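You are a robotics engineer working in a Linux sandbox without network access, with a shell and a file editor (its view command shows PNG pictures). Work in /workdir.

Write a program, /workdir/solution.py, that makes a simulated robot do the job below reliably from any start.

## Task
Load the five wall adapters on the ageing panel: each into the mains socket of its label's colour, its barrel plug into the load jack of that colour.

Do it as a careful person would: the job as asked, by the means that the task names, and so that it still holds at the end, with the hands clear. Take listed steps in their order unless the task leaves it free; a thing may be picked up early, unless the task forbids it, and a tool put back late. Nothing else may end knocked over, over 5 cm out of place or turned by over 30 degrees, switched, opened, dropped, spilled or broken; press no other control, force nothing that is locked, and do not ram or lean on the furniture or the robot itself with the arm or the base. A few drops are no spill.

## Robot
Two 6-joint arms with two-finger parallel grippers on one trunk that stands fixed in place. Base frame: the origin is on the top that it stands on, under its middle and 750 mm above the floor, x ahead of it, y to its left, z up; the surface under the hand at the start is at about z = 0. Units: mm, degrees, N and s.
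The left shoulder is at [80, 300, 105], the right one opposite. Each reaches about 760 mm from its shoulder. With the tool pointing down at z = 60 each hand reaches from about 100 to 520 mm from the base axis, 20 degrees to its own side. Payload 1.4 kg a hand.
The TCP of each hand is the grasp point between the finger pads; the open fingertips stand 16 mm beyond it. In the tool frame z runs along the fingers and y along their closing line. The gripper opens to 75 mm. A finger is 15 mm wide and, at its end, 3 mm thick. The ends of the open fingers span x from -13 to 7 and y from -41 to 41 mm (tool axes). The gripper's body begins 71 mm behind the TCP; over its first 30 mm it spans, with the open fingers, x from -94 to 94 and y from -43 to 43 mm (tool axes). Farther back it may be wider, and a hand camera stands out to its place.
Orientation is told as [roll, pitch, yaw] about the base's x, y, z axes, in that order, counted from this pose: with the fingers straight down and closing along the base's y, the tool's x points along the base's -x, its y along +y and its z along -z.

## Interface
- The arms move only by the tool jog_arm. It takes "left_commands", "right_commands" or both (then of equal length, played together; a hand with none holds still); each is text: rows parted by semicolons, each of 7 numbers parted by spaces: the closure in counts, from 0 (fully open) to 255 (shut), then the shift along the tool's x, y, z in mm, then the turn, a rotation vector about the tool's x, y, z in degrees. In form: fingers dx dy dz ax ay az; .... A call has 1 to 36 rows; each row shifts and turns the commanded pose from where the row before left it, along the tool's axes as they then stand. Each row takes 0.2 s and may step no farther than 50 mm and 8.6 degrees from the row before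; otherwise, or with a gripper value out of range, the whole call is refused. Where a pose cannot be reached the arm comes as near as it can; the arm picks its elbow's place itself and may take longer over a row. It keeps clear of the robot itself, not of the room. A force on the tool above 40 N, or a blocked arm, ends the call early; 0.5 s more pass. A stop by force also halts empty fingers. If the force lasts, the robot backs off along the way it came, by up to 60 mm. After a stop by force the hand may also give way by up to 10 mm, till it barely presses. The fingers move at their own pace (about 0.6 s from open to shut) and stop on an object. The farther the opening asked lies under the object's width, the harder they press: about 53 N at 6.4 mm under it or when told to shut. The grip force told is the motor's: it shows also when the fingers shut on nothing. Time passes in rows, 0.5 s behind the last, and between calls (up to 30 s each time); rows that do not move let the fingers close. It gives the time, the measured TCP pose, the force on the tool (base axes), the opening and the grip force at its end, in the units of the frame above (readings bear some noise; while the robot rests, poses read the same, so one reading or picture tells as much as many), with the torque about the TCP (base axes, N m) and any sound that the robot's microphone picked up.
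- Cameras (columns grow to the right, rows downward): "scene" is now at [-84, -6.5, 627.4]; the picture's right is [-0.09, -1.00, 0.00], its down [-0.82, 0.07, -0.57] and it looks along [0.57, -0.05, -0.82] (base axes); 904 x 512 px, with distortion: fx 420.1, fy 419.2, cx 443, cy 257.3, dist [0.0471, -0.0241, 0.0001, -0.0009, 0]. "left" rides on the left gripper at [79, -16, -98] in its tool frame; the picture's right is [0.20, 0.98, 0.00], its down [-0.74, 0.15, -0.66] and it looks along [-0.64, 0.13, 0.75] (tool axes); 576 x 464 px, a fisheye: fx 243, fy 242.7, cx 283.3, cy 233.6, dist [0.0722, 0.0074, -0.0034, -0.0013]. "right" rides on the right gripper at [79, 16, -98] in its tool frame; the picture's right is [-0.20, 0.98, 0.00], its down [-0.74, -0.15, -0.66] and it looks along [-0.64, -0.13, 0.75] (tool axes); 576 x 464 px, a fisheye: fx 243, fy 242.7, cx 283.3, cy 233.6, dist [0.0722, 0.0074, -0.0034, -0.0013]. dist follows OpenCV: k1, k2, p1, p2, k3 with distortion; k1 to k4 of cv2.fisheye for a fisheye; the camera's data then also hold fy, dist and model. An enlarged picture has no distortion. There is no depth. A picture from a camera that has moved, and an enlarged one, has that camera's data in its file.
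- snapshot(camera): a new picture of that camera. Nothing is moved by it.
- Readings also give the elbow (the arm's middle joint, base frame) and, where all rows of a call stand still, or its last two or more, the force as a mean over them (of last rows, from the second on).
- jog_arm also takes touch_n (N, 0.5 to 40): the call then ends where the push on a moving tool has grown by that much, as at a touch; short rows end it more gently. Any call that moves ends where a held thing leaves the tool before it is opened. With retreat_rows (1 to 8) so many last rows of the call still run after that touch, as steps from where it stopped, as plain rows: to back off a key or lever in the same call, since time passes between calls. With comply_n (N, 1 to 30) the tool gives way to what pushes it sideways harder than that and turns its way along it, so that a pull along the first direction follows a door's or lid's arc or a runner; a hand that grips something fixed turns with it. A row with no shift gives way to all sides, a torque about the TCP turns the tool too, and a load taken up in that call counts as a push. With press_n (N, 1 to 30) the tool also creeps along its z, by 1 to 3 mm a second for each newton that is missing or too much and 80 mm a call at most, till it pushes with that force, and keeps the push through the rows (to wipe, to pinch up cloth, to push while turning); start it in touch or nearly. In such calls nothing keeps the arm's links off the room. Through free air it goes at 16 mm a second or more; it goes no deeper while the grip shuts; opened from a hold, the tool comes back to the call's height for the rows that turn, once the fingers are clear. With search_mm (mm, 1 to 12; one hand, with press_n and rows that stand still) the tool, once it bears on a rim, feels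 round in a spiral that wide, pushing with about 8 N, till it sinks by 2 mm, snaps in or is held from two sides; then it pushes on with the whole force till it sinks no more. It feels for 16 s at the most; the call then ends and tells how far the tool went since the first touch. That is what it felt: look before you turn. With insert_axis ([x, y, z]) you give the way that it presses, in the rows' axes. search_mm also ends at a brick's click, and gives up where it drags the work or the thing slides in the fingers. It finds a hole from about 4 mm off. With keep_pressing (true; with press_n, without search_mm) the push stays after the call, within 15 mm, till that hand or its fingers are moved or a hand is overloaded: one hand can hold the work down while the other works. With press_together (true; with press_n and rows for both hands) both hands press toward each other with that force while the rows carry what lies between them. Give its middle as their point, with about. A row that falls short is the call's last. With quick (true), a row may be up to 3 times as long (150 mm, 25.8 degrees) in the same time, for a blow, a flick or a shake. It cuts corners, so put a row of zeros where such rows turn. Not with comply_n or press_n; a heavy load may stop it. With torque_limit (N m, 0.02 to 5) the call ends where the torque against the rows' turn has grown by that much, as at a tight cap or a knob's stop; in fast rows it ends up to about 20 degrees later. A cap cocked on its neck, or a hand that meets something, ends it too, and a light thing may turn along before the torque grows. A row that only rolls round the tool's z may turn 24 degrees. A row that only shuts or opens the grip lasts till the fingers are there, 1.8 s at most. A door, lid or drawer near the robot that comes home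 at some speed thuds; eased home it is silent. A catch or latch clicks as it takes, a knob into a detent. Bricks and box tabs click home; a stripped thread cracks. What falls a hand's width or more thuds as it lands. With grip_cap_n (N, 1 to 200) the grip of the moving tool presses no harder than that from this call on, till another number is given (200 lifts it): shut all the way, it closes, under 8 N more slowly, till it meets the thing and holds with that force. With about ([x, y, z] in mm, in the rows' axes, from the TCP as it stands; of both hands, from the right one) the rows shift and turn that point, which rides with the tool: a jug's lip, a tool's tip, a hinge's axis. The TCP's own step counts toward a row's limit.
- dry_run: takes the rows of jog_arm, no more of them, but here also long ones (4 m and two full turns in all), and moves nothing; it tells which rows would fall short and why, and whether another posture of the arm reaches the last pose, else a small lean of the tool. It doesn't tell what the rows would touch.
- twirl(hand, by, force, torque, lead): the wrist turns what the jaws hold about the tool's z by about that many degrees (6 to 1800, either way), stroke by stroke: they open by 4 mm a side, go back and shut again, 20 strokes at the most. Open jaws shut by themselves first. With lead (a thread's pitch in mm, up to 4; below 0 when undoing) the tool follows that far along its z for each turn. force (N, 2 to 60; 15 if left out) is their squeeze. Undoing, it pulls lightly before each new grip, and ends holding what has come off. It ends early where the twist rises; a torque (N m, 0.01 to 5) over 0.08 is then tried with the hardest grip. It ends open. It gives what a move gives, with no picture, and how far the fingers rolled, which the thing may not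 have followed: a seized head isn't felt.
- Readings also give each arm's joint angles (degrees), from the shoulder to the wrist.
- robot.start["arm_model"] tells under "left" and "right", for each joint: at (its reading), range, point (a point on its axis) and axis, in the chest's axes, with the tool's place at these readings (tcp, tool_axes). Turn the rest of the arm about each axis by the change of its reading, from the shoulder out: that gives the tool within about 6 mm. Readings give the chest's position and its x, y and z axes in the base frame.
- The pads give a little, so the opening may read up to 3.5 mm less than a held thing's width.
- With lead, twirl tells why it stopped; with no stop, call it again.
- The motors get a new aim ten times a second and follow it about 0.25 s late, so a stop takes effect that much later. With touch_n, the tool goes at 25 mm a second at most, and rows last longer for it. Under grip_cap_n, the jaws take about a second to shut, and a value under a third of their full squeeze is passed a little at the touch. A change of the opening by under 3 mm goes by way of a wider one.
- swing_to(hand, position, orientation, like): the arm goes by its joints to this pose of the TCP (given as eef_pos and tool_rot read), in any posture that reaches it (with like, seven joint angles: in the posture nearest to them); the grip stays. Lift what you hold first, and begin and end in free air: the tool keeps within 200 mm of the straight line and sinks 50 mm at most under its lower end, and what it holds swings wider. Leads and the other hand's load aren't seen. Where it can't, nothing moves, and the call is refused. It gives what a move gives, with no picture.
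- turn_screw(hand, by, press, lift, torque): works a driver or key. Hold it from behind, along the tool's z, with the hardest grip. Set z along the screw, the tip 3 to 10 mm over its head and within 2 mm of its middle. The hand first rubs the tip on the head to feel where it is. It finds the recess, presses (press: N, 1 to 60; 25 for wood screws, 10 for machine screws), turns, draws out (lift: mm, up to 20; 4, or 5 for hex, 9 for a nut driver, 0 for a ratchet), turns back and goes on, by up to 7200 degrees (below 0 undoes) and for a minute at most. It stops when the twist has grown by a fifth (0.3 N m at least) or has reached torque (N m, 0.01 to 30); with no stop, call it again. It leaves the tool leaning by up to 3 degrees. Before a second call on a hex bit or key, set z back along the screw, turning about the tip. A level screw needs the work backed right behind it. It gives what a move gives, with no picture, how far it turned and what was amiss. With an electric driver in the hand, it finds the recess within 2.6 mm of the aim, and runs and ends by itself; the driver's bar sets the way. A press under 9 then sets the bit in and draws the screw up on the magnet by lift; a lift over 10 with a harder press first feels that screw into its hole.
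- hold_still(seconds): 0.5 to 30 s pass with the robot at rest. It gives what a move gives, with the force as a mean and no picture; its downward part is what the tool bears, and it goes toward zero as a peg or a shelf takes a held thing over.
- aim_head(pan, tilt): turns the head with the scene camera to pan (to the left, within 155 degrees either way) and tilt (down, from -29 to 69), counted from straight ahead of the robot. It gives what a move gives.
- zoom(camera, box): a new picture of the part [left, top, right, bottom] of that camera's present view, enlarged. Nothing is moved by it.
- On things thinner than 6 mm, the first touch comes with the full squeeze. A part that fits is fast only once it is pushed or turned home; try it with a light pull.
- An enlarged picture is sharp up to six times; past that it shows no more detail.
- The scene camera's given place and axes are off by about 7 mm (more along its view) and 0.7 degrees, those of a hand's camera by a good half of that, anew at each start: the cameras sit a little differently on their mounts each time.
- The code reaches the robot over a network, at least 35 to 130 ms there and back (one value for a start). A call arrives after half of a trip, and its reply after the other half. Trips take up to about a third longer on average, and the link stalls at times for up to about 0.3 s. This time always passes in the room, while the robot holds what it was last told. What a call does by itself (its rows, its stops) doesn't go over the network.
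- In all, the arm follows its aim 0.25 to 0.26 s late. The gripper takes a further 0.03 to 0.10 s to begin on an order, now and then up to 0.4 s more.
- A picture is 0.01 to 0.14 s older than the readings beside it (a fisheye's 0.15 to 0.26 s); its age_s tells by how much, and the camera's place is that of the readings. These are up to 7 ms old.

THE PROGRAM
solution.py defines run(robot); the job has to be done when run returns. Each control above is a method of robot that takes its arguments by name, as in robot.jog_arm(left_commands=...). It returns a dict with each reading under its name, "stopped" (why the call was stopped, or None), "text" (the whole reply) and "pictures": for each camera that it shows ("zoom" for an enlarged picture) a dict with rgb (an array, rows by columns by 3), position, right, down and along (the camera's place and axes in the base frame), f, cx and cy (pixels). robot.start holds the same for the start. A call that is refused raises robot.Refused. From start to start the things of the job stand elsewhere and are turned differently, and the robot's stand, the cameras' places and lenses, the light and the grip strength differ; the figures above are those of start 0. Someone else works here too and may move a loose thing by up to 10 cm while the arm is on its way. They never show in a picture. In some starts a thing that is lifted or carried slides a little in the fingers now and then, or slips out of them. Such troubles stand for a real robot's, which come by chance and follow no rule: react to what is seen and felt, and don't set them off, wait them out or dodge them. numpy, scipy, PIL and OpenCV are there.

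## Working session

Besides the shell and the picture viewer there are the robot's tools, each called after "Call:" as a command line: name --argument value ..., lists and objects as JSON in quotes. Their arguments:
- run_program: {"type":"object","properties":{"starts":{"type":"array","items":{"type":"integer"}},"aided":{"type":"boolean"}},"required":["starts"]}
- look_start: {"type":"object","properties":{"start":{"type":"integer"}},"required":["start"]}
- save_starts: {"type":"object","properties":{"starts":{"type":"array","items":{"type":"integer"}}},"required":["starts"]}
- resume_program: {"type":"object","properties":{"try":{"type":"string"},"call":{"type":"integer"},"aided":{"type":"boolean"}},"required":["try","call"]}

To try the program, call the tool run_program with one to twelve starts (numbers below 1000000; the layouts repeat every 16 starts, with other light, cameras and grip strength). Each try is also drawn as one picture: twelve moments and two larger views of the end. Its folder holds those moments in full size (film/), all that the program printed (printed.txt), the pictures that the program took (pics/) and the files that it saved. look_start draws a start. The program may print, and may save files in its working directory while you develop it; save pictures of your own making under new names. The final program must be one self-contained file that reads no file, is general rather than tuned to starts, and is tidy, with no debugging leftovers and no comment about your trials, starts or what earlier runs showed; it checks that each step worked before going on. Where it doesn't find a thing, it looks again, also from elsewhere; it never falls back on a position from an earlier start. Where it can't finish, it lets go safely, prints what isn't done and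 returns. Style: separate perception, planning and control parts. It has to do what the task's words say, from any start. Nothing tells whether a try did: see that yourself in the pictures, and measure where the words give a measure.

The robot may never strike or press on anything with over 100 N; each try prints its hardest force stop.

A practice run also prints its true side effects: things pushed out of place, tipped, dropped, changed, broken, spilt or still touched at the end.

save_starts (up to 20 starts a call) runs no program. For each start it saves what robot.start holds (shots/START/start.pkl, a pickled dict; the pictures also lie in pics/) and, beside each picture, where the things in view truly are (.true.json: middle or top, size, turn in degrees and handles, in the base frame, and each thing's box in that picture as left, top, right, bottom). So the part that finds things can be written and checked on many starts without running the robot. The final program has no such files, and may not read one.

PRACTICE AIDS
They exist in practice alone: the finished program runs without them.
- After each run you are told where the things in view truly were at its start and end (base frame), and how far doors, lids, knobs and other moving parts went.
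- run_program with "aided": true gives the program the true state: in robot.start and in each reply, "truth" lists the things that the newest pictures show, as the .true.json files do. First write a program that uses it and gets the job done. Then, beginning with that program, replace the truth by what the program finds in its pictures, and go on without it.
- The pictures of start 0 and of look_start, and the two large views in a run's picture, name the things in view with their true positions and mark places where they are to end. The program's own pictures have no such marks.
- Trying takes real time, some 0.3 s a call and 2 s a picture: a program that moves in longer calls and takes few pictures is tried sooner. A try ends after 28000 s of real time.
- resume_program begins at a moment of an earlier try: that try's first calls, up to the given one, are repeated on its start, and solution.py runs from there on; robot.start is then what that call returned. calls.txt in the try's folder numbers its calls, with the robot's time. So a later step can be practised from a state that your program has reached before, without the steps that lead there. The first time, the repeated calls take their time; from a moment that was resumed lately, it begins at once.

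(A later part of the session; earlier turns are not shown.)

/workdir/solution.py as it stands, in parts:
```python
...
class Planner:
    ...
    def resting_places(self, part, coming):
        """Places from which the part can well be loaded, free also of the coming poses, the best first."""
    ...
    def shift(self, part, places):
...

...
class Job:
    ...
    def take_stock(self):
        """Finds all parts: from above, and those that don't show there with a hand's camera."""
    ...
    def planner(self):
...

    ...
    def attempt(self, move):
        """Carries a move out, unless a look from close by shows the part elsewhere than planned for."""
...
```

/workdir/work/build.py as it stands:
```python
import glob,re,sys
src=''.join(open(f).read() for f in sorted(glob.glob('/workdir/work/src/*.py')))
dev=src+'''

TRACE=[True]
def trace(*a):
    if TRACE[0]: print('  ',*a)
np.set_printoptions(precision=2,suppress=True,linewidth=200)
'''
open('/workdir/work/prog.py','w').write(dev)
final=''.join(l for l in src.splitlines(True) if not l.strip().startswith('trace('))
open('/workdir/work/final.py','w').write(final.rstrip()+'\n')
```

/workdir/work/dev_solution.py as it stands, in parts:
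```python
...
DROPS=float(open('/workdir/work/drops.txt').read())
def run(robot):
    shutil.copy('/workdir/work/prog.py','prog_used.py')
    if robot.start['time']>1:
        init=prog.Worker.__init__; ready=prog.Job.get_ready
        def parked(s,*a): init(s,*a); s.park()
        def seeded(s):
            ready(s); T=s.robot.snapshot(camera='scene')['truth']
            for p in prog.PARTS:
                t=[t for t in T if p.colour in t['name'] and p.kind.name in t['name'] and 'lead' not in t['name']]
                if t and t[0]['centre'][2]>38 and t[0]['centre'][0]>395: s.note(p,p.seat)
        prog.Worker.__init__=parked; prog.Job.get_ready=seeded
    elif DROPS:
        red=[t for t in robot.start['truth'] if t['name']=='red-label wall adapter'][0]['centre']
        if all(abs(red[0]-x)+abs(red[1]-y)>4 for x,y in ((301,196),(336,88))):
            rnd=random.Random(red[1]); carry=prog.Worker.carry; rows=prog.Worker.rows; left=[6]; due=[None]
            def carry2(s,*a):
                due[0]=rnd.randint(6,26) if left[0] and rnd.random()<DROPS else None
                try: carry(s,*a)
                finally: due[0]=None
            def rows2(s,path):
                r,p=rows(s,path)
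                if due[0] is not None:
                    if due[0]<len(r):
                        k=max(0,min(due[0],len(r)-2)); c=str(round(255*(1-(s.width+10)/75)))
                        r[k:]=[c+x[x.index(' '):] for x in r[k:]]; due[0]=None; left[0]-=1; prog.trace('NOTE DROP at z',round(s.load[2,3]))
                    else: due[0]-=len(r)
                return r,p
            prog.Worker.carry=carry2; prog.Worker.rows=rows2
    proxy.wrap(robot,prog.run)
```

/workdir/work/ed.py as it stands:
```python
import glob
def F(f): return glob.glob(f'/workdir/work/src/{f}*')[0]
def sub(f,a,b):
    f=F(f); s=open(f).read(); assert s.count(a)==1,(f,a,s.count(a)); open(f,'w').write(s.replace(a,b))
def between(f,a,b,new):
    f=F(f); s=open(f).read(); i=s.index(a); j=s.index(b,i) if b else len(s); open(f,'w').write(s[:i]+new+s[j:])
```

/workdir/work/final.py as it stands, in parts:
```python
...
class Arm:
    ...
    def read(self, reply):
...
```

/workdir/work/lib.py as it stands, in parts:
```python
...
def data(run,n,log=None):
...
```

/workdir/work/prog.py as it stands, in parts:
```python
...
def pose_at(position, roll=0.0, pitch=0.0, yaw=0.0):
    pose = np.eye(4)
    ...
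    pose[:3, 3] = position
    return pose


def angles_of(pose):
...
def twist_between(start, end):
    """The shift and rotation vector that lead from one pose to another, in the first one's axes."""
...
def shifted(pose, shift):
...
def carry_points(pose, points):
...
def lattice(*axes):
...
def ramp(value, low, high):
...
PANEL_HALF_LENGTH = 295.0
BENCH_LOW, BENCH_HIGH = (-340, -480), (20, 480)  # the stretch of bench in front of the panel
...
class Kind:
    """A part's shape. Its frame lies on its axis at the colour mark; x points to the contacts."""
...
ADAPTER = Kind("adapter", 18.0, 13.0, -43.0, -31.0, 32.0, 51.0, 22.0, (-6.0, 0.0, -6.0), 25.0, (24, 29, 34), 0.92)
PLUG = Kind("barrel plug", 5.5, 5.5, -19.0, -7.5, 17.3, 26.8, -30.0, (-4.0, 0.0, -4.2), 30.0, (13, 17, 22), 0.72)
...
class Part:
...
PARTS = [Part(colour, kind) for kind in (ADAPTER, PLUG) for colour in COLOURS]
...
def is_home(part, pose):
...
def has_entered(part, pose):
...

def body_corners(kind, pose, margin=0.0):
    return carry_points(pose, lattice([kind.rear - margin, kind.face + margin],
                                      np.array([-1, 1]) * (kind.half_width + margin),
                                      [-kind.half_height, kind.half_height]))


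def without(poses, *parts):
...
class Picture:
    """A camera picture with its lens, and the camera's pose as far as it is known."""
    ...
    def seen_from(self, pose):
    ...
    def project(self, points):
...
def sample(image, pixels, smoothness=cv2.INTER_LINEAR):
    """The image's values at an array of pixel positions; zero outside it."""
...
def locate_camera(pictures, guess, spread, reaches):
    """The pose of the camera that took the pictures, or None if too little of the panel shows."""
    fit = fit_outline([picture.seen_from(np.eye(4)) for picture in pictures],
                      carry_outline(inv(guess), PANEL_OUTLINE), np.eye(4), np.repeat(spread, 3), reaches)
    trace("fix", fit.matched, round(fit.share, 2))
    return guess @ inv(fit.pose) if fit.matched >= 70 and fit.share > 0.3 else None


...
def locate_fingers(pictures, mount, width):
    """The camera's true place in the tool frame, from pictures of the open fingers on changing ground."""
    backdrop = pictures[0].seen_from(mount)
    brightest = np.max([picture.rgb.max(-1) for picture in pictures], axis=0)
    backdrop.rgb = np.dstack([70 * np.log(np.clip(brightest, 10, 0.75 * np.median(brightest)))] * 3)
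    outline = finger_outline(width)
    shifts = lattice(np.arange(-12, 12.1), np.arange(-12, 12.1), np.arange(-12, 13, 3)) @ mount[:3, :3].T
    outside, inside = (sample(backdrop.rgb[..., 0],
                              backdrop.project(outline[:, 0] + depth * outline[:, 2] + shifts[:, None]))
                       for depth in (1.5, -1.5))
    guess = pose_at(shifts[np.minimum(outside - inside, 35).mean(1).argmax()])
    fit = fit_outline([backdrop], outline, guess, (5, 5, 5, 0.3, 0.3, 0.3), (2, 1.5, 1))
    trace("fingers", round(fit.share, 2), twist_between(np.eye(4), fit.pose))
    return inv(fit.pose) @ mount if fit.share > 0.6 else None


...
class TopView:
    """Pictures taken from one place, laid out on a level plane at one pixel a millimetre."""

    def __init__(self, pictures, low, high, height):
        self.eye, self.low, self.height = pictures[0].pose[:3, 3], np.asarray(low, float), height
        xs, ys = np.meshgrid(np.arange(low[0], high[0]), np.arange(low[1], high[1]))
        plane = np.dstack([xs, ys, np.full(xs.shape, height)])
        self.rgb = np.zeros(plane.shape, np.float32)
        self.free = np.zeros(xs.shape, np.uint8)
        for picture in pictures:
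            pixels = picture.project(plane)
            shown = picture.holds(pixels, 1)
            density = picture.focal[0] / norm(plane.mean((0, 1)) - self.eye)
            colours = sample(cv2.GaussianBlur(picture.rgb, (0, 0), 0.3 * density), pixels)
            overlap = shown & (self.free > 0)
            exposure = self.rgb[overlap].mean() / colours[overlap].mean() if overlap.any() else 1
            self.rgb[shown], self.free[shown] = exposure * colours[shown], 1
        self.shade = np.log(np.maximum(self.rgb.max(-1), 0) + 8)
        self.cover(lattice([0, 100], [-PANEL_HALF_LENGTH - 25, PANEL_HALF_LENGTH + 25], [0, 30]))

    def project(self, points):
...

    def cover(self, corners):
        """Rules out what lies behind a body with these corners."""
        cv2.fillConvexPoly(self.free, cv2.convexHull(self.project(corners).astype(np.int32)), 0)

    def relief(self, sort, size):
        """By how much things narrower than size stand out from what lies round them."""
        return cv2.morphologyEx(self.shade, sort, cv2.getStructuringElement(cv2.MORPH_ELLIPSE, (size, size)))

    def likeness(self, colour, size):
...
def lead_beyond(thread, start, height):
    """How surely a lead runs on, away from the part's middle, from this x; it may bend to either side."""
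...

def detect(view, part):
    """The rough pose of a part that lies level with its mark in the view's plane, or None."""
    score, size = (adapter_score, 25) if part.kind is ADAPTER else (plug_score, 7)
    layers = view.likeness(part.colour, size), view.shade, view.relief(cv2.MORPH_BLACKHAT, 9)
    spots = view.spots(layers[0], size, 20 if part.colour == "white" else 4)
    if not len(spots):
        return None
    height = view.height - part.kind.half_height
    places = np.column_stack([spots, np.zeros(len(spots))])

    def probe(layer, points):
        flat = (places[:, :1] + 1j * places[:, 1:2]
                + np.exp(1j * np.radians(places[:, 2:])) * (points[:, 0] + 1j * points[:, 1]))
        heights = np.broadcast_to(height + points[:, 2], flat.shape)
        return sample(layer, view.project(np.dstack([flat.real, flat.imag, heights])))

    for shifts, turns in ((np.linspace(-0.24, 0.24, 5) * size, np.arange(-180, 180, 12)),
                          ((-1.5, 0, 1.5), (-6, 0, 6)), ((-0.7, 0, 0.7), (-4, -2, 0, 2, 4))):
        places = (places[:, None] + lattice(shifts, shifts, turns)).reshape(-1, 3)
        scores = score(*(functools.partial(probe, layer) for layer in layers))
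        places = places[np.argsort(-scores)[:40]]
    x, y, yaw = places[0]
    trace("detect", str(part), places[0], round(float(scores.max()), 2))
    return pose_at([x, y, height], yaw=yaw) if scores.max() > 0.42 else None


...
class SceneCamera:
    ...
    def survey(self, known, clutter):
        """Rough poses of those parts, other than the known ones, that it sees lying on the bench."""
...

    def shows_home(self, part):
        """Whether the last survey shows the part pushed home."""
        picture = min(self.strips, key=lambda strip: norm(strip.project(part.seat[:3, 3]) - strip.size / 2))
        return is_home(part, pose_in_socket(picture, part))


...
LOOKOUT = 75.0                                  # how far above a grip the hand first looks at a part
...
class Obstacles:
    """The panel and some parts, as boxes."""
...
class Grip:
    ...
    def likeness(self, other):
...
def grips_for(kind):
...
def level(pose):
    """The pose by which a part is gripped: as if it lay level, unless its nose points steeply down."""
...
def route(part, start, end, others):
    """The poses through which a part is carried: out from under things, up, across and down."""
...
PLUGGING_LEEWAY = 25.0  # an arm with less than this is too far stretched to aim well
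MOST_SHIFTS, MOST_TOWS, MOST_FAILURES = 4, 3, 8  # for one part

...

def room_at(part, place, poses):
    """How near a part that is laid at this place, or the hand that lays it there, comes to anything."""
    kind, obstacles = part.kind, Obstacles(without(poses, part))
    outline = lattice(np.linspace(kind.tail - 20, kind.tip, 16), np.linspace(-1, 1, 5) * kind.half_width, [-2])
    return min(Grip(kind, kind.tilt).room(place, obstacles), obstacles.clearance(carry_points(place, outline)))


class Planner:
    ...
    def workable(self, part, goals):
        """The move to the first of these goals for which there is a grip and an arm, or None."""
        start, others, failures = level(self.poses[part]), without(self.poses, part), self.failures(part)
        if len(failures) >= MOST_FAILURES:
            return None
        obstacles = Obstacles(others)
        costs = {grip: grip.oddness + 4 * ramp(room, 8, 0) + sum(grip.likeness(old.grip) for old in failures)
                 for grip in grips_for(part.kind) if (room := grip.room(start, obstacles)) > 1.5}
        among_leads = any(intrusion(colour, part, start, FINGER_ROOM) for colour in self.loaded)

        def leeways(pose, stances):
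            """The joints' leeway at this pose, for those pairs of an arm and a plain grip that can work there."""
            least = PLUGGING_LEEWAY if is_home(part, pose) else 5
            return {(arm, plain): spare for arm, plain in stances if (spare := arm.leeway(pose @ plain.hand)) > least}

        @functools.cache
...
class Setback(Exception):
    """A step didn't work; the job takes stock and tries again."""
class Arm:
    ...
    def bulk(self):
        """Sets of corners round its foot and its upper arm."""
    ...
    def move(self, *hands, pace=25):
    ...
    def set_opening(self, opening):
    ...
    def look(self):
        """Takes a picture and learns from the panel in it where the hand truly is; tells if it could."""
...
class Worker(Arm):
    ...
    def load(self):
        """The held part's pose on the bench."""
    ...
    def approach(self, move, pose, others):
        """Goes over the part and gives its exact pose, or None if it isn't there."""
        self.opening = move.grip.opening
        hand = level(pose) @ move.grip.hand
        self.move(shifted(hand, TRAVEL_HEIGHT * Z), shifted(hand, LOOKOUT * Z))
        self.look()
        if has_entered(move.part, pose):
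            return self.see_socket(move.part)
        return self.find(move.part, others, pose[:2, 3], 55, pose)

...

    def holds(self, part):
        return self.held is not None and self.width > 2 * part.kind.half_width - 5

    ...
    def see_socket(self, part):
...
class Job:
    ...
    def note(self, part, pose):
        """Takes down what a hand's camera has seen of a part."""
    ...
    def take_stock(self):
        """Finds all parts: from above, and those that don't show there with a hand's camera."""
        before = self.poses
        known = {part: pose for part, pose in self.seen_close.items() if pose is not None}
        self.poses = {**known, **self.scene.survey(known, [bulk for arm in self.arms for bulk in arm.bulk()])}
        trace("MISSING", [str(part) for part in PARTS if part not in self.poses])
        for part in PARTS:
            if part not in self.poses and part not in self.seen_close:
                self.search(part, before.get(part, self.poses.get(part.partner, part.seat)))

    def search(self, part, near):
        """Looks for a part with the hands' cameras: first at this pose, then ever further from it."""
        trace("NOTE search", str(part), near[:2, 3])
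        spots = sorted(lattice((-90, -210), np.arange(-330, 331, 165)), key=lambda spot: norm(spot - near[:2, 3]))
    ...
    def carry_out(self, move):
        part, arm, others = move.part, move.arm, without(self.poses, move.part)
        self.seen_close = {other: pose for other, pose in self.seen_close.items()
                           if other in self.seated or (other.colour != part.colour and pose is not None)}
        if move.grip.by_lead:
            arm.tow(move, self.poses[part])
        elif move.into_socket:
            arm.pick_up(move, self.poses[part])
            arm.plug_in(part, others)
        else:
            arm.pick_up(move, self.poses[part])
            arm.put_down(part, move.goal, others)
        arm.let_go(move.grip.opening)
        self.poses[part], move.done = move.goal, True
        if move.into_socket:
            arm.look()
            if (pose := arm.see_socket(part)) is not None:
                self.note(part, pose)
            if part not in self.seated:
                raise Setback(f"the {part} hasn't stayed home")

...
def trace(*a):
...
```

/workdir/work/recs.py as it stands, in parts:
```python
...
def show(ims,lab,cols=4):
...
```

View /workdir/work/a.png

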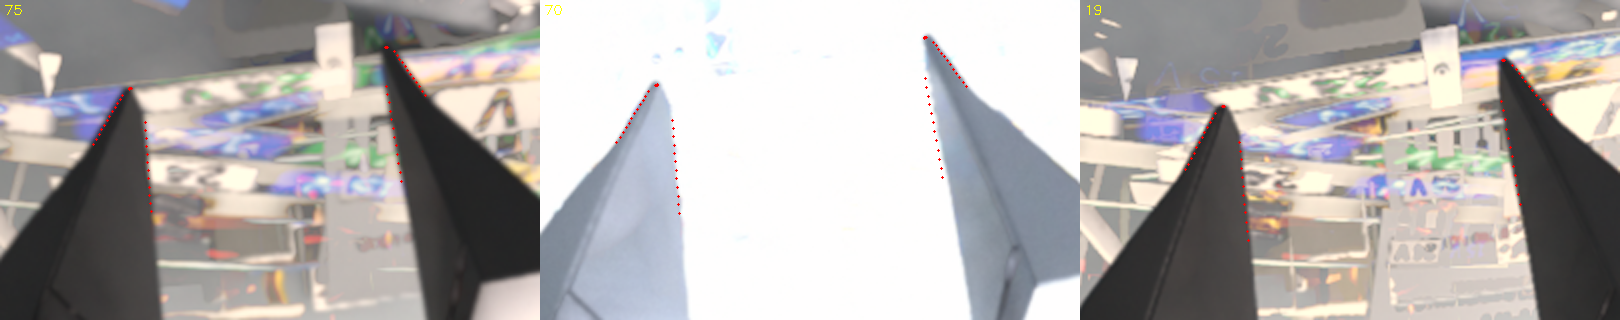

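```bash
cd /workdir/work; python3 - <<'E'
from ed import *
sub('b_','0.75 * np.median(brightest)','0.85 * np.median(brightest)')
sub('b_','if fit.share > 0.6 else None','if fit.share > 0.4 else None')
sub('b_','fit.share > 0.3 else None','fit.share > 0.24 else None')
sub('a_','''def body_corners(''','''def is_toppled(part, pose):
    return part.kind is ADAPTER and pose[2, 2] < 0.55


def body_corners(''')
between('c_','def detect(view, part):',None,'''def block_score(dark, shade, thread):
    """A dark body of an adapter's size, with bare bench round it and a lead behind."""
    inside = lattice(np.linspace(-28, 28, 5), [-6, 6], [0])
    outside = np.vstack([lattice([-24, 0, 24], [-30, 30], [0]), lattice([-52, 52], [-12, 12], [0])])
    shape = dark(inside).mean(-1) - dark(outside).mean(-1)
    return shape * (0.5 + 0.5 * lead_beyond(thread, ADAPTER.tail - 5, -3))


def best_place(view, likeness, score, size, count, height):
    """The level pose with the best score, begun from so many spots of the likeness; None if all are poor."""
    layers = likeness, view.shade, view.relief(cv2.MORPH_BLACKHAT, 9)
    spots = view.spots(likeness, size, count)
    if not len(spots):
        return None
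    places = np.column_stack([spots, np.zeros(len(spots))])

    def probe(layer, points):
        flat = (places[:, :1] + 1j * places[:, 1:2]
                + np.exp(1j * np.radians(places[:, 2:])) * (points[:, 0] + 1j * points[:, 1]))
        heights = np.broadcast_to(height + points[:, 2], flat.shape)
        return sample(layer, view.project(np.dstack([flat.real, flat.imag, heights])))

    for shifts, turns in ((np.linspace(-0.24, 0.24, 5) * size, np.arange(-180, 180, 12)),
                          ((-1.5, 0, 1.5), (-6, 0, 6)), ((-0.7, 0, 0.7), (-4, -2, 0, 2, 4))):
        places = (places[:, None] + lattice(shifts, shifts, turns)).reshape(-1, 3)
        scores = score(*(functools.partial(probe, layer) for layer in layers))
        places = places[np.argsort(-scores)[:40]]
    x, y, yaw = places[0]
    trace("detect", score.__name__, places[0], round(float(scores.max()), 2))
    return pose_at([x, y, height], yaw=yaw) if scores.max() > 0.42 else None


def detect_parts(pictures, parts, known, low, high, clutter=()):
    """Rough poses of those parts that lie between two corners on the bench with their marks up.

    What lies behind the known parts, or behind any of the clutter's sets of corners, is ruled out.
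    """
    found = {}
    for kind, score, size in ((ADAPTER, adapter_score, 25), (PLUG, plug_score, 7)):
        wanted = [part for part in parts if part.kind is kind]
        if wanted:
            view = TopView(pictures, low, high, 2 * kind.half_height, {**known, **found}, clutter)
        for part in wanted:
            count = 20 if part.colour == "white" else 4
            pose = best_place(view, view.likeness(part.colour, size), score, size, count, kind.half_height)
            if pose is not None:
                found[part] = pose
    return found


def detect_toppled(pictures, adapter, known, clutter):
    """The rough pose of an adapter whose label isn't up, or None; a hidden label is taken to face away."""
    view = TopView(pictures, BENCH_LOW, BENCH_HIGH, ADAPTER.half_width, known, clutter)
    dark = (ramp(view.relief(cv2.MORPH_BLACKHAT, 61), 0.1, 0.3) * view.free).astype(np.float32)
    dark = cv2.GaussianBlur(dark, (0, 0), 5)
    pose = best_place(view, dark, block_score, 25, 20, ADAPTER.half_width)
    if pose is None:
        return None
    around = view.project(carry_points(pose, lattice(range(-25, 26), range(-25, 26), [0])))
    shows_label = sample(view.likeness(adapter.colour, 25), around).sum() > 40
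    toward_eye = np.sign(carry_points(inv(pose), view.eye)[1])
    trace("NOTE toppled", pose[:2, 3], angles_of(pose)[2], sample(view.likeness(adapter.colour, 25), around).sum())
    return pose @ pose_at(0, -90 * toward_eye if shows_label else 90 * toward_eye)


''')
sub('c_','''    """Pictures taken from one place, laid out on a level plane at one pixel a millimetre."""

    def __init__(self, pictures, low, high, height):''','''    """Pictures taken from one place, laid out on a level plane at one pixel a millimetre."""

    def __init__(self, pictures, low, high, height, known={}, clutter=()):''')
sub('c_','''        self.cover(lattice([0, 100], [-PANEL_HALF_LENGTH - 25, PANEL_HALF_LENGTH + 25], [0, 30]))
''','''        panel = lattice([0, 100], [-PANEL_HALF_LENGTH - 25, PANEL_HALF_LENGTH + 25], [0, 30])
        for corners in (panel, *clutter, *(body_corners(part.kind, pose) for part, pose in known.items())):
            cv2.fillConvexPoly(self.free, cv2.convexHull(self.project(corners).astype(np.int32)), 0)
''')
between('c_','    def cover(self, corners):','    def relief(','')
sub('d_','''    def shows_home(self, part):''','''    def find_toppled(self, adapter, known, clutter):
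        """Looks through the last survey for an adapter that lies on its side or back."""
        return detect_toppled(self.strips, adapter, known, clutter)

    def shows_home(self, part):''')
sub('h_','''        self.poses = {**known, **self.scene.survey(known, [bulk for arm in self.arms for bulk in arm.bulk()])}
''','''        clutter = [bulk for arm in self.arms for bulk in arm.bulk()]
        self.poses = {**known, **self.scene.survey(known, clutter)}
''')
sub('h_','''                self.search(part, before.get(part, self.poses.get(part.partner, part.seat)))
''','''                self.search(part, before.get(part, self.poses.get(part.partner, part.seat)))
            if part not in self.poses and part.kind is ADAPTER:
                if (pose := self.scene.find_toppled(part, self.poses, clutter)) is not None:
                    self.note(part, pose)
''')
sub('h_','''        elif move.into_socket:
            arm.pick_up''','''        elif is_toppled(part, self.poses[part]):
            arm.roll_over(move, self.poses[part], others)
        elif move.into_socket:
            arm.pick_up''')
sub('g_','''        if has_entered(move.part, pose):
            return self.see_socket(move.part)
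''','''        if is_toppled(move.part, pose):
            return pose
        if has_entered(move.part, pose):
            return self.see_socket(move.part)
''')
sub('g_','''    def holds(self, part):''','''    def roll_over(self, move, pose, others):
        """Takes up a toppled adapter, leans it over, and lets it slide off the lower finger."""
        hand = level(pose) @ move.grip.hand
        self.move(shifted(hand, 35 * Z))
        self.look()
        self.move(shifted(hand, 35 * Z), hand, pace=10)
        self.set_opening(0)
        trace("NOTE shut", self.width)
        if self.width < 2 * ADAPTER.half_height - 5:
            raise Setback(f"the fingers didn't get hold of the toppled {move.part}")
        self.move(*(pose @ move.grip.hand for pose in route(move.part, level(pose), move.goal, others)), pace=14)
        self.set_opening(self.width + 8)
        self.move(self.hand @ pose_at(-50 * Z), pace=10)
        self.move(shifted(level(move.goal) @ move.grip.hand, LOOKOUT * Z))

    def holds(self, part):''')
sub('e_','''        obstacles = Obstacles(others)
        costs = {grip: grip.oddness + 4 * ramp(room, 8, 0) + sum(grip.likeness(old.grip) for old in failures)
                 for grip in grips_for(part.kind) if''','''        obstacles, grips = Obstacles(others), grips_for(part.kind)
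        if is_toppled(part, self.poses[part]):
            goals, grips = leaning(part, self.poses[part], goals), [grip for grip in grips if abs(grip.tilt) < 10]
        costs = {grip: grip.oddness + 4 * ramp(room, 8, 0) + sum(grip.likeness(old.grip) for old in failures)
                 for grip in grips if''')
sub('e_','''def room_at(part, place, poses):''','''def leaning(part, toppled, places):
    """Poses over these places from which a toppled adapter, gripped as if level, falls label up."""
    for place in places:
        pose = shifted(place, 24 * Z) @ pose_at(0, -65 * np.sign(toppled[2, 1]))
        wrist = carry_points(pose, 150 * Z)
        if not is_home(part, place) and wrist[0] < -120 and abs(wrist[1]) < 380:
            yield pose


def room_at(part, place, poses):''')
sub('e_','MOST_SHIFTS, MOST_TOWS, MOST_FAILURES = 4, 3, 8','MOST_SHIFTS, MOST_TOWS, MOST_FAILURES = 6, 3, 8')
E
python3 build.py; cat t_sur.py | head -12; cat > t_top.py <<'E'
from prog import *; from lib import *; import prog,sys,time
prog.Kind.good_fit=0
out=[]; prog.trace=lambda *a: out.append(a)
for run,lo in(('023_start18',550),('023_start19',0),('016_start20',0),('023_start75',0)):
    log=load(run)
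    S=[(n,k) for n,l in enumerate(log) for k in l[2].get('kept',[]) if k[0]=='survey' and n>lo]
    for n,k in S[:9:4]:
        ps=[Picture(data(run,i,log),k[2]).seen_from(k[1]) for i in(n-2,n-1,n)]
        known={Part(p.colour,ADAPTER if p.kind.name=='adapter' else PLUG):v for p,v in k[3].items()}
        known.update(detect_parts(ps,[p for p in PARTS if p not in known],known,BENCH_LOW,BENCH_HIGH,k[4]))
        out.clear(); t=time.time(); p=detect_toppled(ps,Part('yellow',ADAPTER),known,k[4])
        print(run,n,len(known),out[0][2:],out[1:],None if p is None else angles_of(p).round(),'%.1fs'%(time.time()-t),end=' ; hidden:')
        for a in [a for a in known if a.kind is ADAPTER and known[a][2,3]<20]:
            out.clear(); p=detect_toppled(ps,a,without(known,a),k[4]); print(a.colour[0],out[0][3],None if p is None else twist_between(known[a],level(p))[[0,1,5]].round(),end=' ')
        print()
E
python3 t_top.py
```

```text
# every survey of the given runs against the truth
import sys,prog; from prog import *; from lib import *
def surveys(run):
    log=load(run); truth={}
    for n,l in enumerate(log):
        for t in l[2].get('truth') or []: truth[t['name']]=t
        for kept in l[2].get('kept',[]):
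            if kept[0]=='survey': yield n,log,kept,dict(truth)
def shift_of(run):
    log=load(run)
    for l in log[::-1]:
        for t in l[2].get('truth') or []:
023_start18 556 9 (array([ -48. , -249.8,  -48. ]), 0.74) [('NOTE toppled', array([ -48. , -249.8]), np.float64(-48.00000000000001), np.float32(0.0))] [-90.   0. -48.] 0.5s ; hidden:g 0.74 [  13. -133.  -62.] b 0.74 [ 96.  66. -52.] 
023_start18 1029 9 (array([-183.2,  360.5, -154. ]), 0.72) [('NOTE toppled', array([-183.2,  360.5]), np.float64(-154.0), np.float32(56.28634))] [ -90.   -0. -154.] 0.3s ; hidden:
023_start19 36 10 (array([ -28.3, -254.8, -112. ]), 0.61) [('NOTE toppled', array([ -28.3, -254.8]), np.float64(-112.0), np.float32(0.0))] [ -90.    0. -112.] 0.3s ; hidden:r 0.61 [ -55. -433. -126.] y 0.7 [-27. -19. -20.] g 0.61 [ 103. -170. -116.] b 0.6 [  79.  -21. -124.] w 0.61 [ -53. -289. -142.] 
023_start19 190 10 (array([ -28.2, -254.8, -112. ]), 0.61) [('NOTE toppled', array([ -28.2, -254.8]), np.float64(-112.0), np.float32(0.0))] [ -90.    0. -112.] 0.3s ; hidden:y 0.75 [-21. -23. -22.] g 0.61 [ 103. -170. -116.] b 0.6 [  79.  -21. -124.] w 0.61 [ -53. -289. -142.] 
023_start19 332 10 (array([ -46.2, -245.3,  -46. ]), 0.79) [('NOTE toppled', array([ -46.2, -245.3]), np.float64(-46.00000000000001), np.float32(0.0))] [-90.   0. -46.] 0.3s ; hidden:y 0.79 [  93. -607.  -48.] g 0.79 [  85. -160.  -50.] b 0.79 [ 97.  68. -50.] 
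016_start20 34 10 (array([ -24.8, -240.8, -108. ]), 0.58) [('NOTE toppled', array([ -24.8, -240.8]), np.float64(-108.0), np.float32(0.0))] [ -90.    0. -108.] 0.3s ; hidden:r 0.58 [ -25. -391. -128.] y 0.58 [  17. -504. -118.] g 0.6 [-26.  15.  10.] b 0.58 [ 116.   22. -104.] w 0.58 [ 107. -266. -106.] 
016_start20 198 10 (array([ -24.8, -240.5, -108. ]), 0.58) [('NOTE toppled', array([ -24.8, -240.5]), np.float64(-108.0), np.float32(0.0))] [ -90.    0. -108.] 0.3s ; hidden:y 0.73 [-29. -20. -20.] g 0.6 [-26.  15.  10.] b 0.58 [ 116.   22. -104.] w 0.58 [ 107. -266. -106.] 
016_start20 343 10 (array([ -49.2, -252.5,  -52. ]), 0.81) [('NOTE toppled', array([ -49.2, -252.5]), np.float64(-52.0), np.float32(0.0))] [-90.   0. -52.] 0.3s ; hidden:y 0.81 [  90. -612.  -52.] g 0.81 [  65. -177.  -66.] b 0.81 [ 94.  65. -54.] 
023_start75 36 10 (array([ -34. , -257.8, -122. ]), 0.61) [('NOTE toppled', array([ -34. , -257.8]), np.float64(-122.0), np.float32(0.0))] [ -90.   -0. -122.] 0.3s ; hidden:r 0.61 [-26. -23. -28.] y 0.61 [-194. -494. -154.] g 0.67 [-26.  15.  10.] b 0.59 [  53.   -6. -104.] w 0.61 [  92. -280. -116.] 
023_start75 173 10 (array([ -34. , -257.8, -122. ]), 0.62) [('NOTE toppled', array([ -34. , -257.8]), np.float64(-122.0), np.float32(0.0))] [ -90.   -0. -122.] 0.3s ; hidden:y 0.62 [ 126. -610. -120.] g 0.65 [-29.  15.  10.] b 0.6 [  50.   -8. -110.] w 0.62 [  92. -280. -116.] 
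023_start75 297 10 (array([-45.5, 214.8,  18. ]), 0.63) [('NOTE toppled', array([-45.5, 214.8]), np.float64(18.0), np.float32(0.0))] [-90.   0.  18.] 0.3s ; hidden:y 0.63 [  98. -138.   20.] g 0.63 [223. 261.  -8.] b 0.63 [ 96. 536.  18.] w 0.63 [102. 175.   2.] 
```

```bash
cd /workdir/work; cat > t_top2.py <<'E'
from recs import *; import prog
prog.Kind.good_fit=0; ims=[]
for run,lo in(('023_start18',550),('016_start20',190),('023_start75',0)):
    log=load(run)
    n,k=[(n,k) for n,l in enumerate(log) for k in l[2].get('kept',[]) if k[0]=='survey' and n>lo][0]
    ps=[Picture(data(run,i,log),k[2]).seen_from(k[1]) for i in(n-2,n-1,n)]
    known={Part(p.colour,ADAPTER if p.kind.name=='adapter' else PLUG):v for p,v in k[3].items()}
    v=TopView(ps,BENCH_LOW,BENCH_HIGH,18,known,k[4])
    d=ramp(v.relief(cv2.MORPH_BLACKHAT,61),0,1)*v.free
    for im in(bgr(v.rgb),bgr(np.dstack([d*255]*3))): ims.append(cv2.resize(np.ascontiguousarray(im.transpose(1,0,2)[::-1,::-1]),None,fx=.75,fy=.75,interpolation=cv2.INTER_AREA))
show(ims,['']*6,2)
E
python3 t_top2.py
```

```text
(no output)
```

View /workdir/work/a.png

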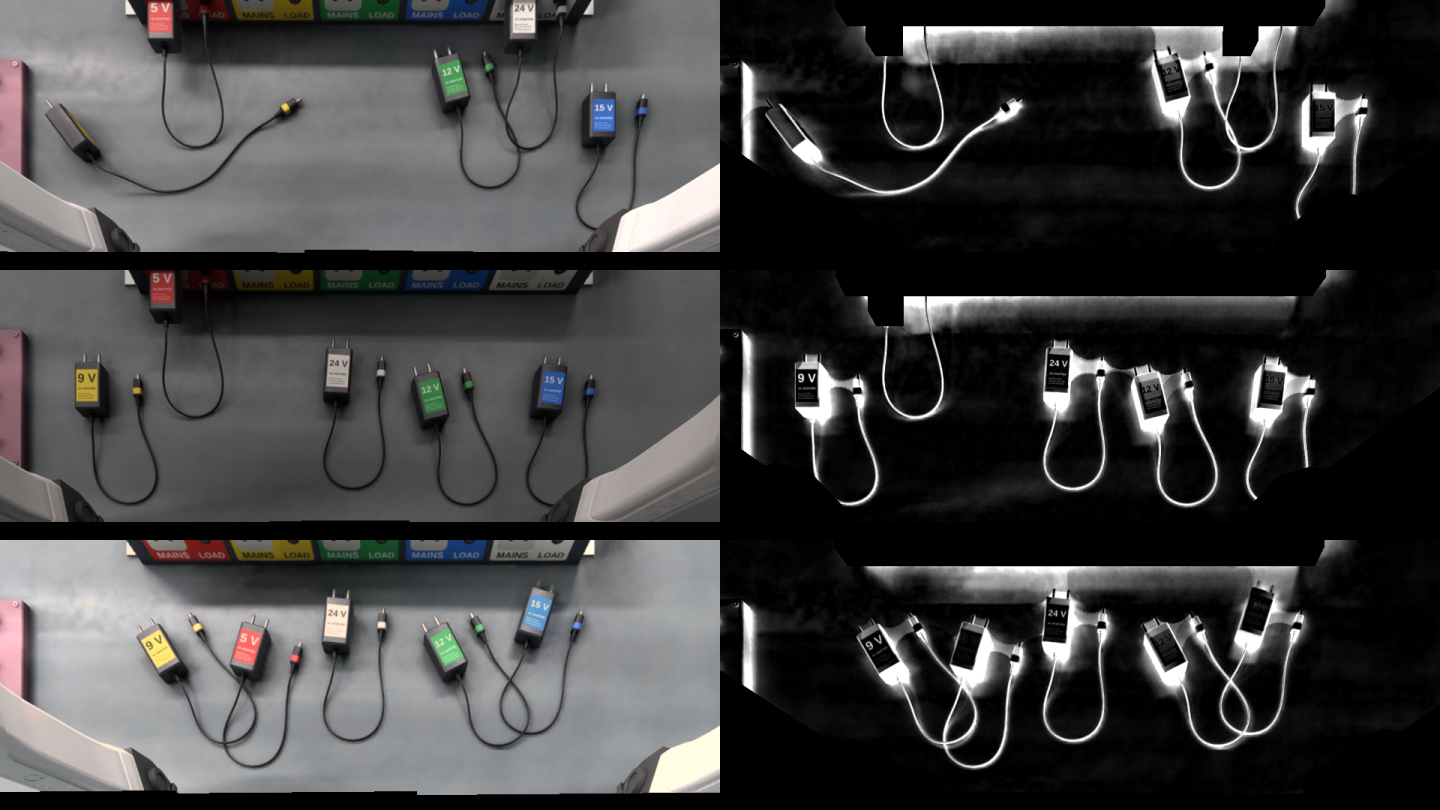

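```bash
cd /workdir/work; python3 - <<'E'
from ed import *
between('c_','def block_score(','    if not len(spots):','''def block_score(half_width, half_height, edges, shade, thread):
    """A bare top with sharp edges on an adapter's body, which has a dark end and a lead behind."""
    rims = [lattice(np.linspace(-26, 27, 9), [side * half_width], [half_height]) for side in (1, -1)]
    rims.append(lattice([ADAPTER.rear, ADAPTER.face], [-8, -3, 3, 8], [half_height]))
    top = lattice(np.linspace(-24, 25, 6), np.array([-1, 0, 1]) * (half_width - 6), [half_height])
    ends = [shade(lattice([x], [-7, 0, 7], [-7, 0, 7])).mean(-1) for x in (ADAPTER.rear, ADAPTER.face)]
    shape = np.mean([edges(rim).mean(-1) for rim in rims], axis=0) - edges(top).mean(-1)
    contrast = ramp(shade(top).mean(-1) - np.minimum(*ends), 0, 0.6)
    return shape * contrast * (0.6 + 0.4 * lead_beyond(thread, ADAPTER.tail, -3))


def best_place(view, mark, score, spots, size, height):
    """The level pose near one of the spots that has the best score; None if all are poor."""
    layers = mark, view.shade, view.relief(cv2.MORPH_BLACKHAT, 9)
''')
sub('c_','''            count = 20 if part.colour == "white" else 4
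            pose = best_place(view, view.likeness(part.colour, size), score, size, count, kind.half_height)
            if pose is not None:
''','''            mark = view.likeness(part.colour, size)
            spots = view.spots(mark, size, 20 if part.colour == "white" else 4)
            if (pose := best_place(view, mark, score, spots, size, kind.half_height)) is not None:
''')
between('c_','''    view = TopView(pictures, BENCH_LOW, BENCH_HIGH, ADAPTER.half_width, known, clutter)''','''    around = view.project(''','''    view = TopView(pictures, BENCH_LOW, BENCH_HIGH, 30, known, clutter)
    edges = ramp(np.hypot(*np.gradient(cv2.GaussianBlur(view.shade, (0, 0), 1.2))), 0.015, 0.06) * view.free
    thick_and_dark = cv2.erode(np.uint8(view.relief(cv2.MORPH_BLACKHAT, 35) > 0.6) * view.free, np.ones((7, 7)))
    spots = 12 * np.argwhere(cv2.dilate(thick_and_dark, np.ones((81, 81)))[::12, ::12].T) + view.low
    for half_width, half_height in itertools.permutations((ADAPTER.half_height, ADAPTER.half_width)):
        score = functools.partial(block_score, half_width, half_height)
        if (pose := best_place(view, edges.astype(np.float32), score, spots, 20, half_height)) is not None:
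            break
    else:
        return None
''')
E
python3 build.py; python3 - <<'E'
import re
s=open('t_top.py').read()
s=s[:s.index("        print(run,n,len")]+"        print(run,n,len(known),*[f'{o[2]} {o[3]}' for o in out],None if p is None else angles_of(p).round(),'%.1fs'%(time.time()-t))\n"
open('t_top.py','w').write(s)
E
python3 t_top.py
```

```text
Traceback (most recent call last):
  File "/workdir/work/t_top.py", line 11, in <module>
    out.clear(); t=time.time(); p=detect_toppled(ps,Part('yellow',ADAPTER),known,k[4])
                                  ~~~~~~~~~~~~~~^^^^^^^^^^^^^^^^^^^^^^^^^^^^^^^^^^^^^^
  File "/workdir/work/prog.py", line 695, in detect_toppled
    if (pose := best_place(view, edges.astype(np.float32), score, spots, 20, half_height)) is not None:
                ~~~~~~~~~~^^^^^^^^^^^^^^^^^^^^^^^^^^^^^^^^^^^^^^^^^^^^^^^^^^^^^^^^^^^^^^^
  File "/workdir/work/prog.py", line 665, in best_place
    trace("detect", score.__name__, places[0], round(float(scores.max()), 2))
                    ^^^^^^^^^^^^^^
AttributeError: 'functools.partial' object has no attribute '__name__'. Did you mean: '__ne__'?
```

```bash
cd /workdir/work; python3 - <<'E'
from ed import *
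sub('c_','score.__name__','size')
E
python3 build.py; python3 t_top.py
```

```text
023_start18 556 9 [-160.  380.   36.] 0.67 35.99999999999999 168.13253784179688 [90.  0. 36.] 3.0s
023_start18 1029 9 [-160.  380.   36.] 0.66 35.99999999999999 167.3018798828125 [90.  0. 36.] 3.3s
023_start19 36 10 [-111.1  447.2 -178. ] 0.4 [-97.6 287.2 -16. ] 0.31 None 2.8s
023_start19 190 10 [-111.1  447.2 -178. ] 0.4 [-180.1  298.3  168. ] 0.28 None 4.2s
023_start19 332 10 [-111.1  447.2 -178. ] 0.4 [-180.1  298.3  168. ] 0.28 None 4.3s
016_start20 34 10 [-104.8  451.2    6. ] 0.42 6.000000000000001 0.0 [-90.   0.   6.] 2.9s
016_start20 198 10 [-104.8  451.2    6. ] 0.41 [-194.3  256.1  120. ] 0.35 None 5.1s
016_start20 343 10 [-204.1 -173.6 -154. ] 0.5 -154.0 0.0 [ -90.   -0. -154.] 3.5s
023_start75 36 10 [-139.3 -187.9   30. ] 0.46 29.999999999999996 0.0 [90.  0. 30.] 1.7s
023_start75 173 10 [-166.4  122.6  -44. ] 0.41 [-95.2  30.4  -6. ] 0.41 None 4.1s
023_start75 297 10 [-136.2 -199.4   46. ] 0.52 46.00000000000001 0.0 [90.  0. 46.] 2.1s
```

```bash
cd /workdir/work; python3 - <<'E'
from ed import *
between('c_','def block_score(','def best_place(','''def block_score(edges, shade, thread):
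    """A bare side or back with sharp edges, on an adapter's body that has a dark end and a lead behind."""
    def face_up(half_width, z):
        rims = [lattice(np.linspace(-26, 27, 8), [side * half_width], [z]) for side in (1, -1)]
        rims.append(lattice([ADAPTER.rear, ADAPTER.face], [-7, 0, 7], [z]))
        face = lattice(np.linspace(-24, 25, 6), [6 - half_width, 0, half_width - 6], [z])
        return np.mean([edges(rim).mean(-1) for rim in rims], axis=0) - abs(edges(face)).mean(-1)

    ends = [shade(lattice([x], [-7, 0, 7], [-5, 5])).mean(-1) for x in (ADAPTER.rear, ADAPTER.face)]
    contrast = ramp(shade(lattice([-15, 0, 15], [0], [18])).mean(-1) - np.minimum(*ends), 0, 0.6)
    heading = lead_beyond(thread, ADAPTER.tail, 0)
    return np.maximum(face_up(13, 23), face_up(18, 13)) * contrast * (0.5 + 0.5 * heading)


''')
between('c_','''    edges = ramp(np.hypot(''','''    around = view.project(''','''    slope = np.hypot(*np.gradient(cv2.GaussianBlur(view.shade, (0, 0), 1.2)))
    edges = np.where(view.free, ramp(slope, 0.015, 0.06), -1).astype(np.float32)
    thick_and_dark = cv2.erode(np.uint8(view.relief(cv2.MORPH_BLACKHAT, 35) > 0.6) * view.free, np.ones((7, 7)))
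    spots = 12 * np.argwhere(cv2.dilate(thick_and_dark, np.ones((81, 81)))[::12, ::12].T) + view.low
    pose = best_place(view, edges, block_score, spots, 20, ADAPTER.half_height)
    if pose is None:
        return None
''')
E
python3 build.py; python3 t_top.py
```

```text
023_start18 556 9 [-160.   379.9   36. ] 0.6 35.99999999999999 162.58554077148438 [90.  0. 36.] 3.6s
023_start18 1029 9 [-160.   379.9   36. ] 0.6 35.99999999999999 162.27760314941406 [90.  0. 36.] 3.8s
023_start19 36 10 [-114.6  447.9 -176. ] 0.35 None 1.6s
023_start19 190 10 [-114.4  447.9 -176. ] 0.36 None 2.0s
023_start19 332 10 [-116.8  447.3    4. ] 0.37 None 2.1s
016_start20 34 10 [-105.   451.4    6. ] 0.38 None 2.6s
016_start20 198 10 [-115.2  451.2 -186. ] 0.37 None 2.9s
016_start20 343 10 [-203.  -171.9 -154. ] 0.46 -154.0 0.0 [ -90.   -0. -154.] 3.7s
023_start75 36 10 [-140.1 -188.7   32. ] 0.5 32.0 0.0 [90.  0. 32.] 1.7s
023_start75 173 10 [-223.9 -202.3  162. ] 0.41 None 2.3s
023_start75 297 10 [-136.  -199.2   48. ] 0.51 48.00000000000001 0.0 [90.  0. 48.] 2.3s
```

```bash
cd /workdir/work; python3 - <<'E'
from ed import *
sub('c_','''    ends = [shade(lattice([x], [-7, 0, 7], [-5, 5])).mean(-1) for x in (ADAPTER.rear, ADAPTER.face)]
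    contrast = ramp(shade(lattice([-15, 0, 15], [0], [18])).mean(-1) - np.minimum(*ends), 0, 0.6)
''','''    ends = [lattice([x], [-7, 0, 7], [-5, 5]) for x in (ADAPTER.rear, ADAPTER.face)]
    top = shade(lattice([-15, 0, 15], [0], [18])).mean(-1, keepdims=True)
    contrast = np.max([(ramp(top - shade(end), 0.1, 0.6) * (edges(end) >= 0)).mean(-1) for end in ends], axis=0)
''')
s=open('dev_solution.py').read()
s=s.replace("    elif DROPS:","""    elif DROPS<0:
        import numpy as np
        ready=prog.Job.get_ready; rnd=random.Random(robot.start['left_eef_pos'][0]+robot.start['pictures']['scene']['f'])
        def toppling(s):
            ready(s)
            if np.median(robot.start['pictures']['right']['rgb'])>200: return
            for colour,times in zip(rnd.sample(prog.COLOURS,2),(1,2)):
                p=prog.Part(colour,prog.ADAPTER); way=rnd.choice((-90,90))
                for k in range(times):
                    s.take_stock()
                    if p not in s.poses: break
                    s.note(p,prog.level(s.poses[p])@prog.pose_at(0,way)); pl=s.planner(); m=pl.shift(p,pl.resting_places(p,{}))
                    prog.trace('NOTE TOPPLING',colour,way,bool(m))
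                    if m: s.attempt(m); s.history.clear()
                    else: s.seen_close.clear()
                for k in range(4):
                    s.take_stock()
                    if p not in s.poses or not prog.is_toppled(p,s.poses[p]): break
                    pl=s.planner(); m=pl.shift(p,pl.resting_places(p,{}))
                    if m: s.attempt(m)
                s.history.clear()
            prog.MOST_STEPS=0
        prog.Job.get_ready=toppling
    elif DROPS:""")
open('dev_solution.py','w').write(s)
E
python3 build.py; python3 t_top.py | cut -c1-60; echo -1 > drops.txt; cp dev_solution.py ../solution.py
```

```text
023_start18 556 9 [-160.   379.9   36. ] 0.6 35.999999999999
023_start18 1029 9 [-160.   379.9   36. ] 0.6 35.99999999999
023_start19 36 10 [-114.6  447.9 -176. ] 0.29 None 2.1s
023_start19 190 10 [-114.4  447.9 -176. ] 0.3 None 2.2s
023_start19 332 10 [-116.6  447.9    4. ] 0.31 None 2.5s
016_start20 34 10 [-105.   451.4    6. ] 0.31 None 2.8s
016_start20 198 10 [-193.6  256.8  118. ] 0.32 None 3.1s
016_start20 343 10 [-201.5 -171.9 -156. ] 0.37 None 4.2s
023_start75 36 10 [-140.6 -188.    30. ] 0.36 None 2.0s
023_start75 173 10 [-166.5  124.6  -50. ] 0.29 None 3.1s
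023_start75 297 10 [-127.9 -204.9   34. ] 0.4 None 2.8s
```

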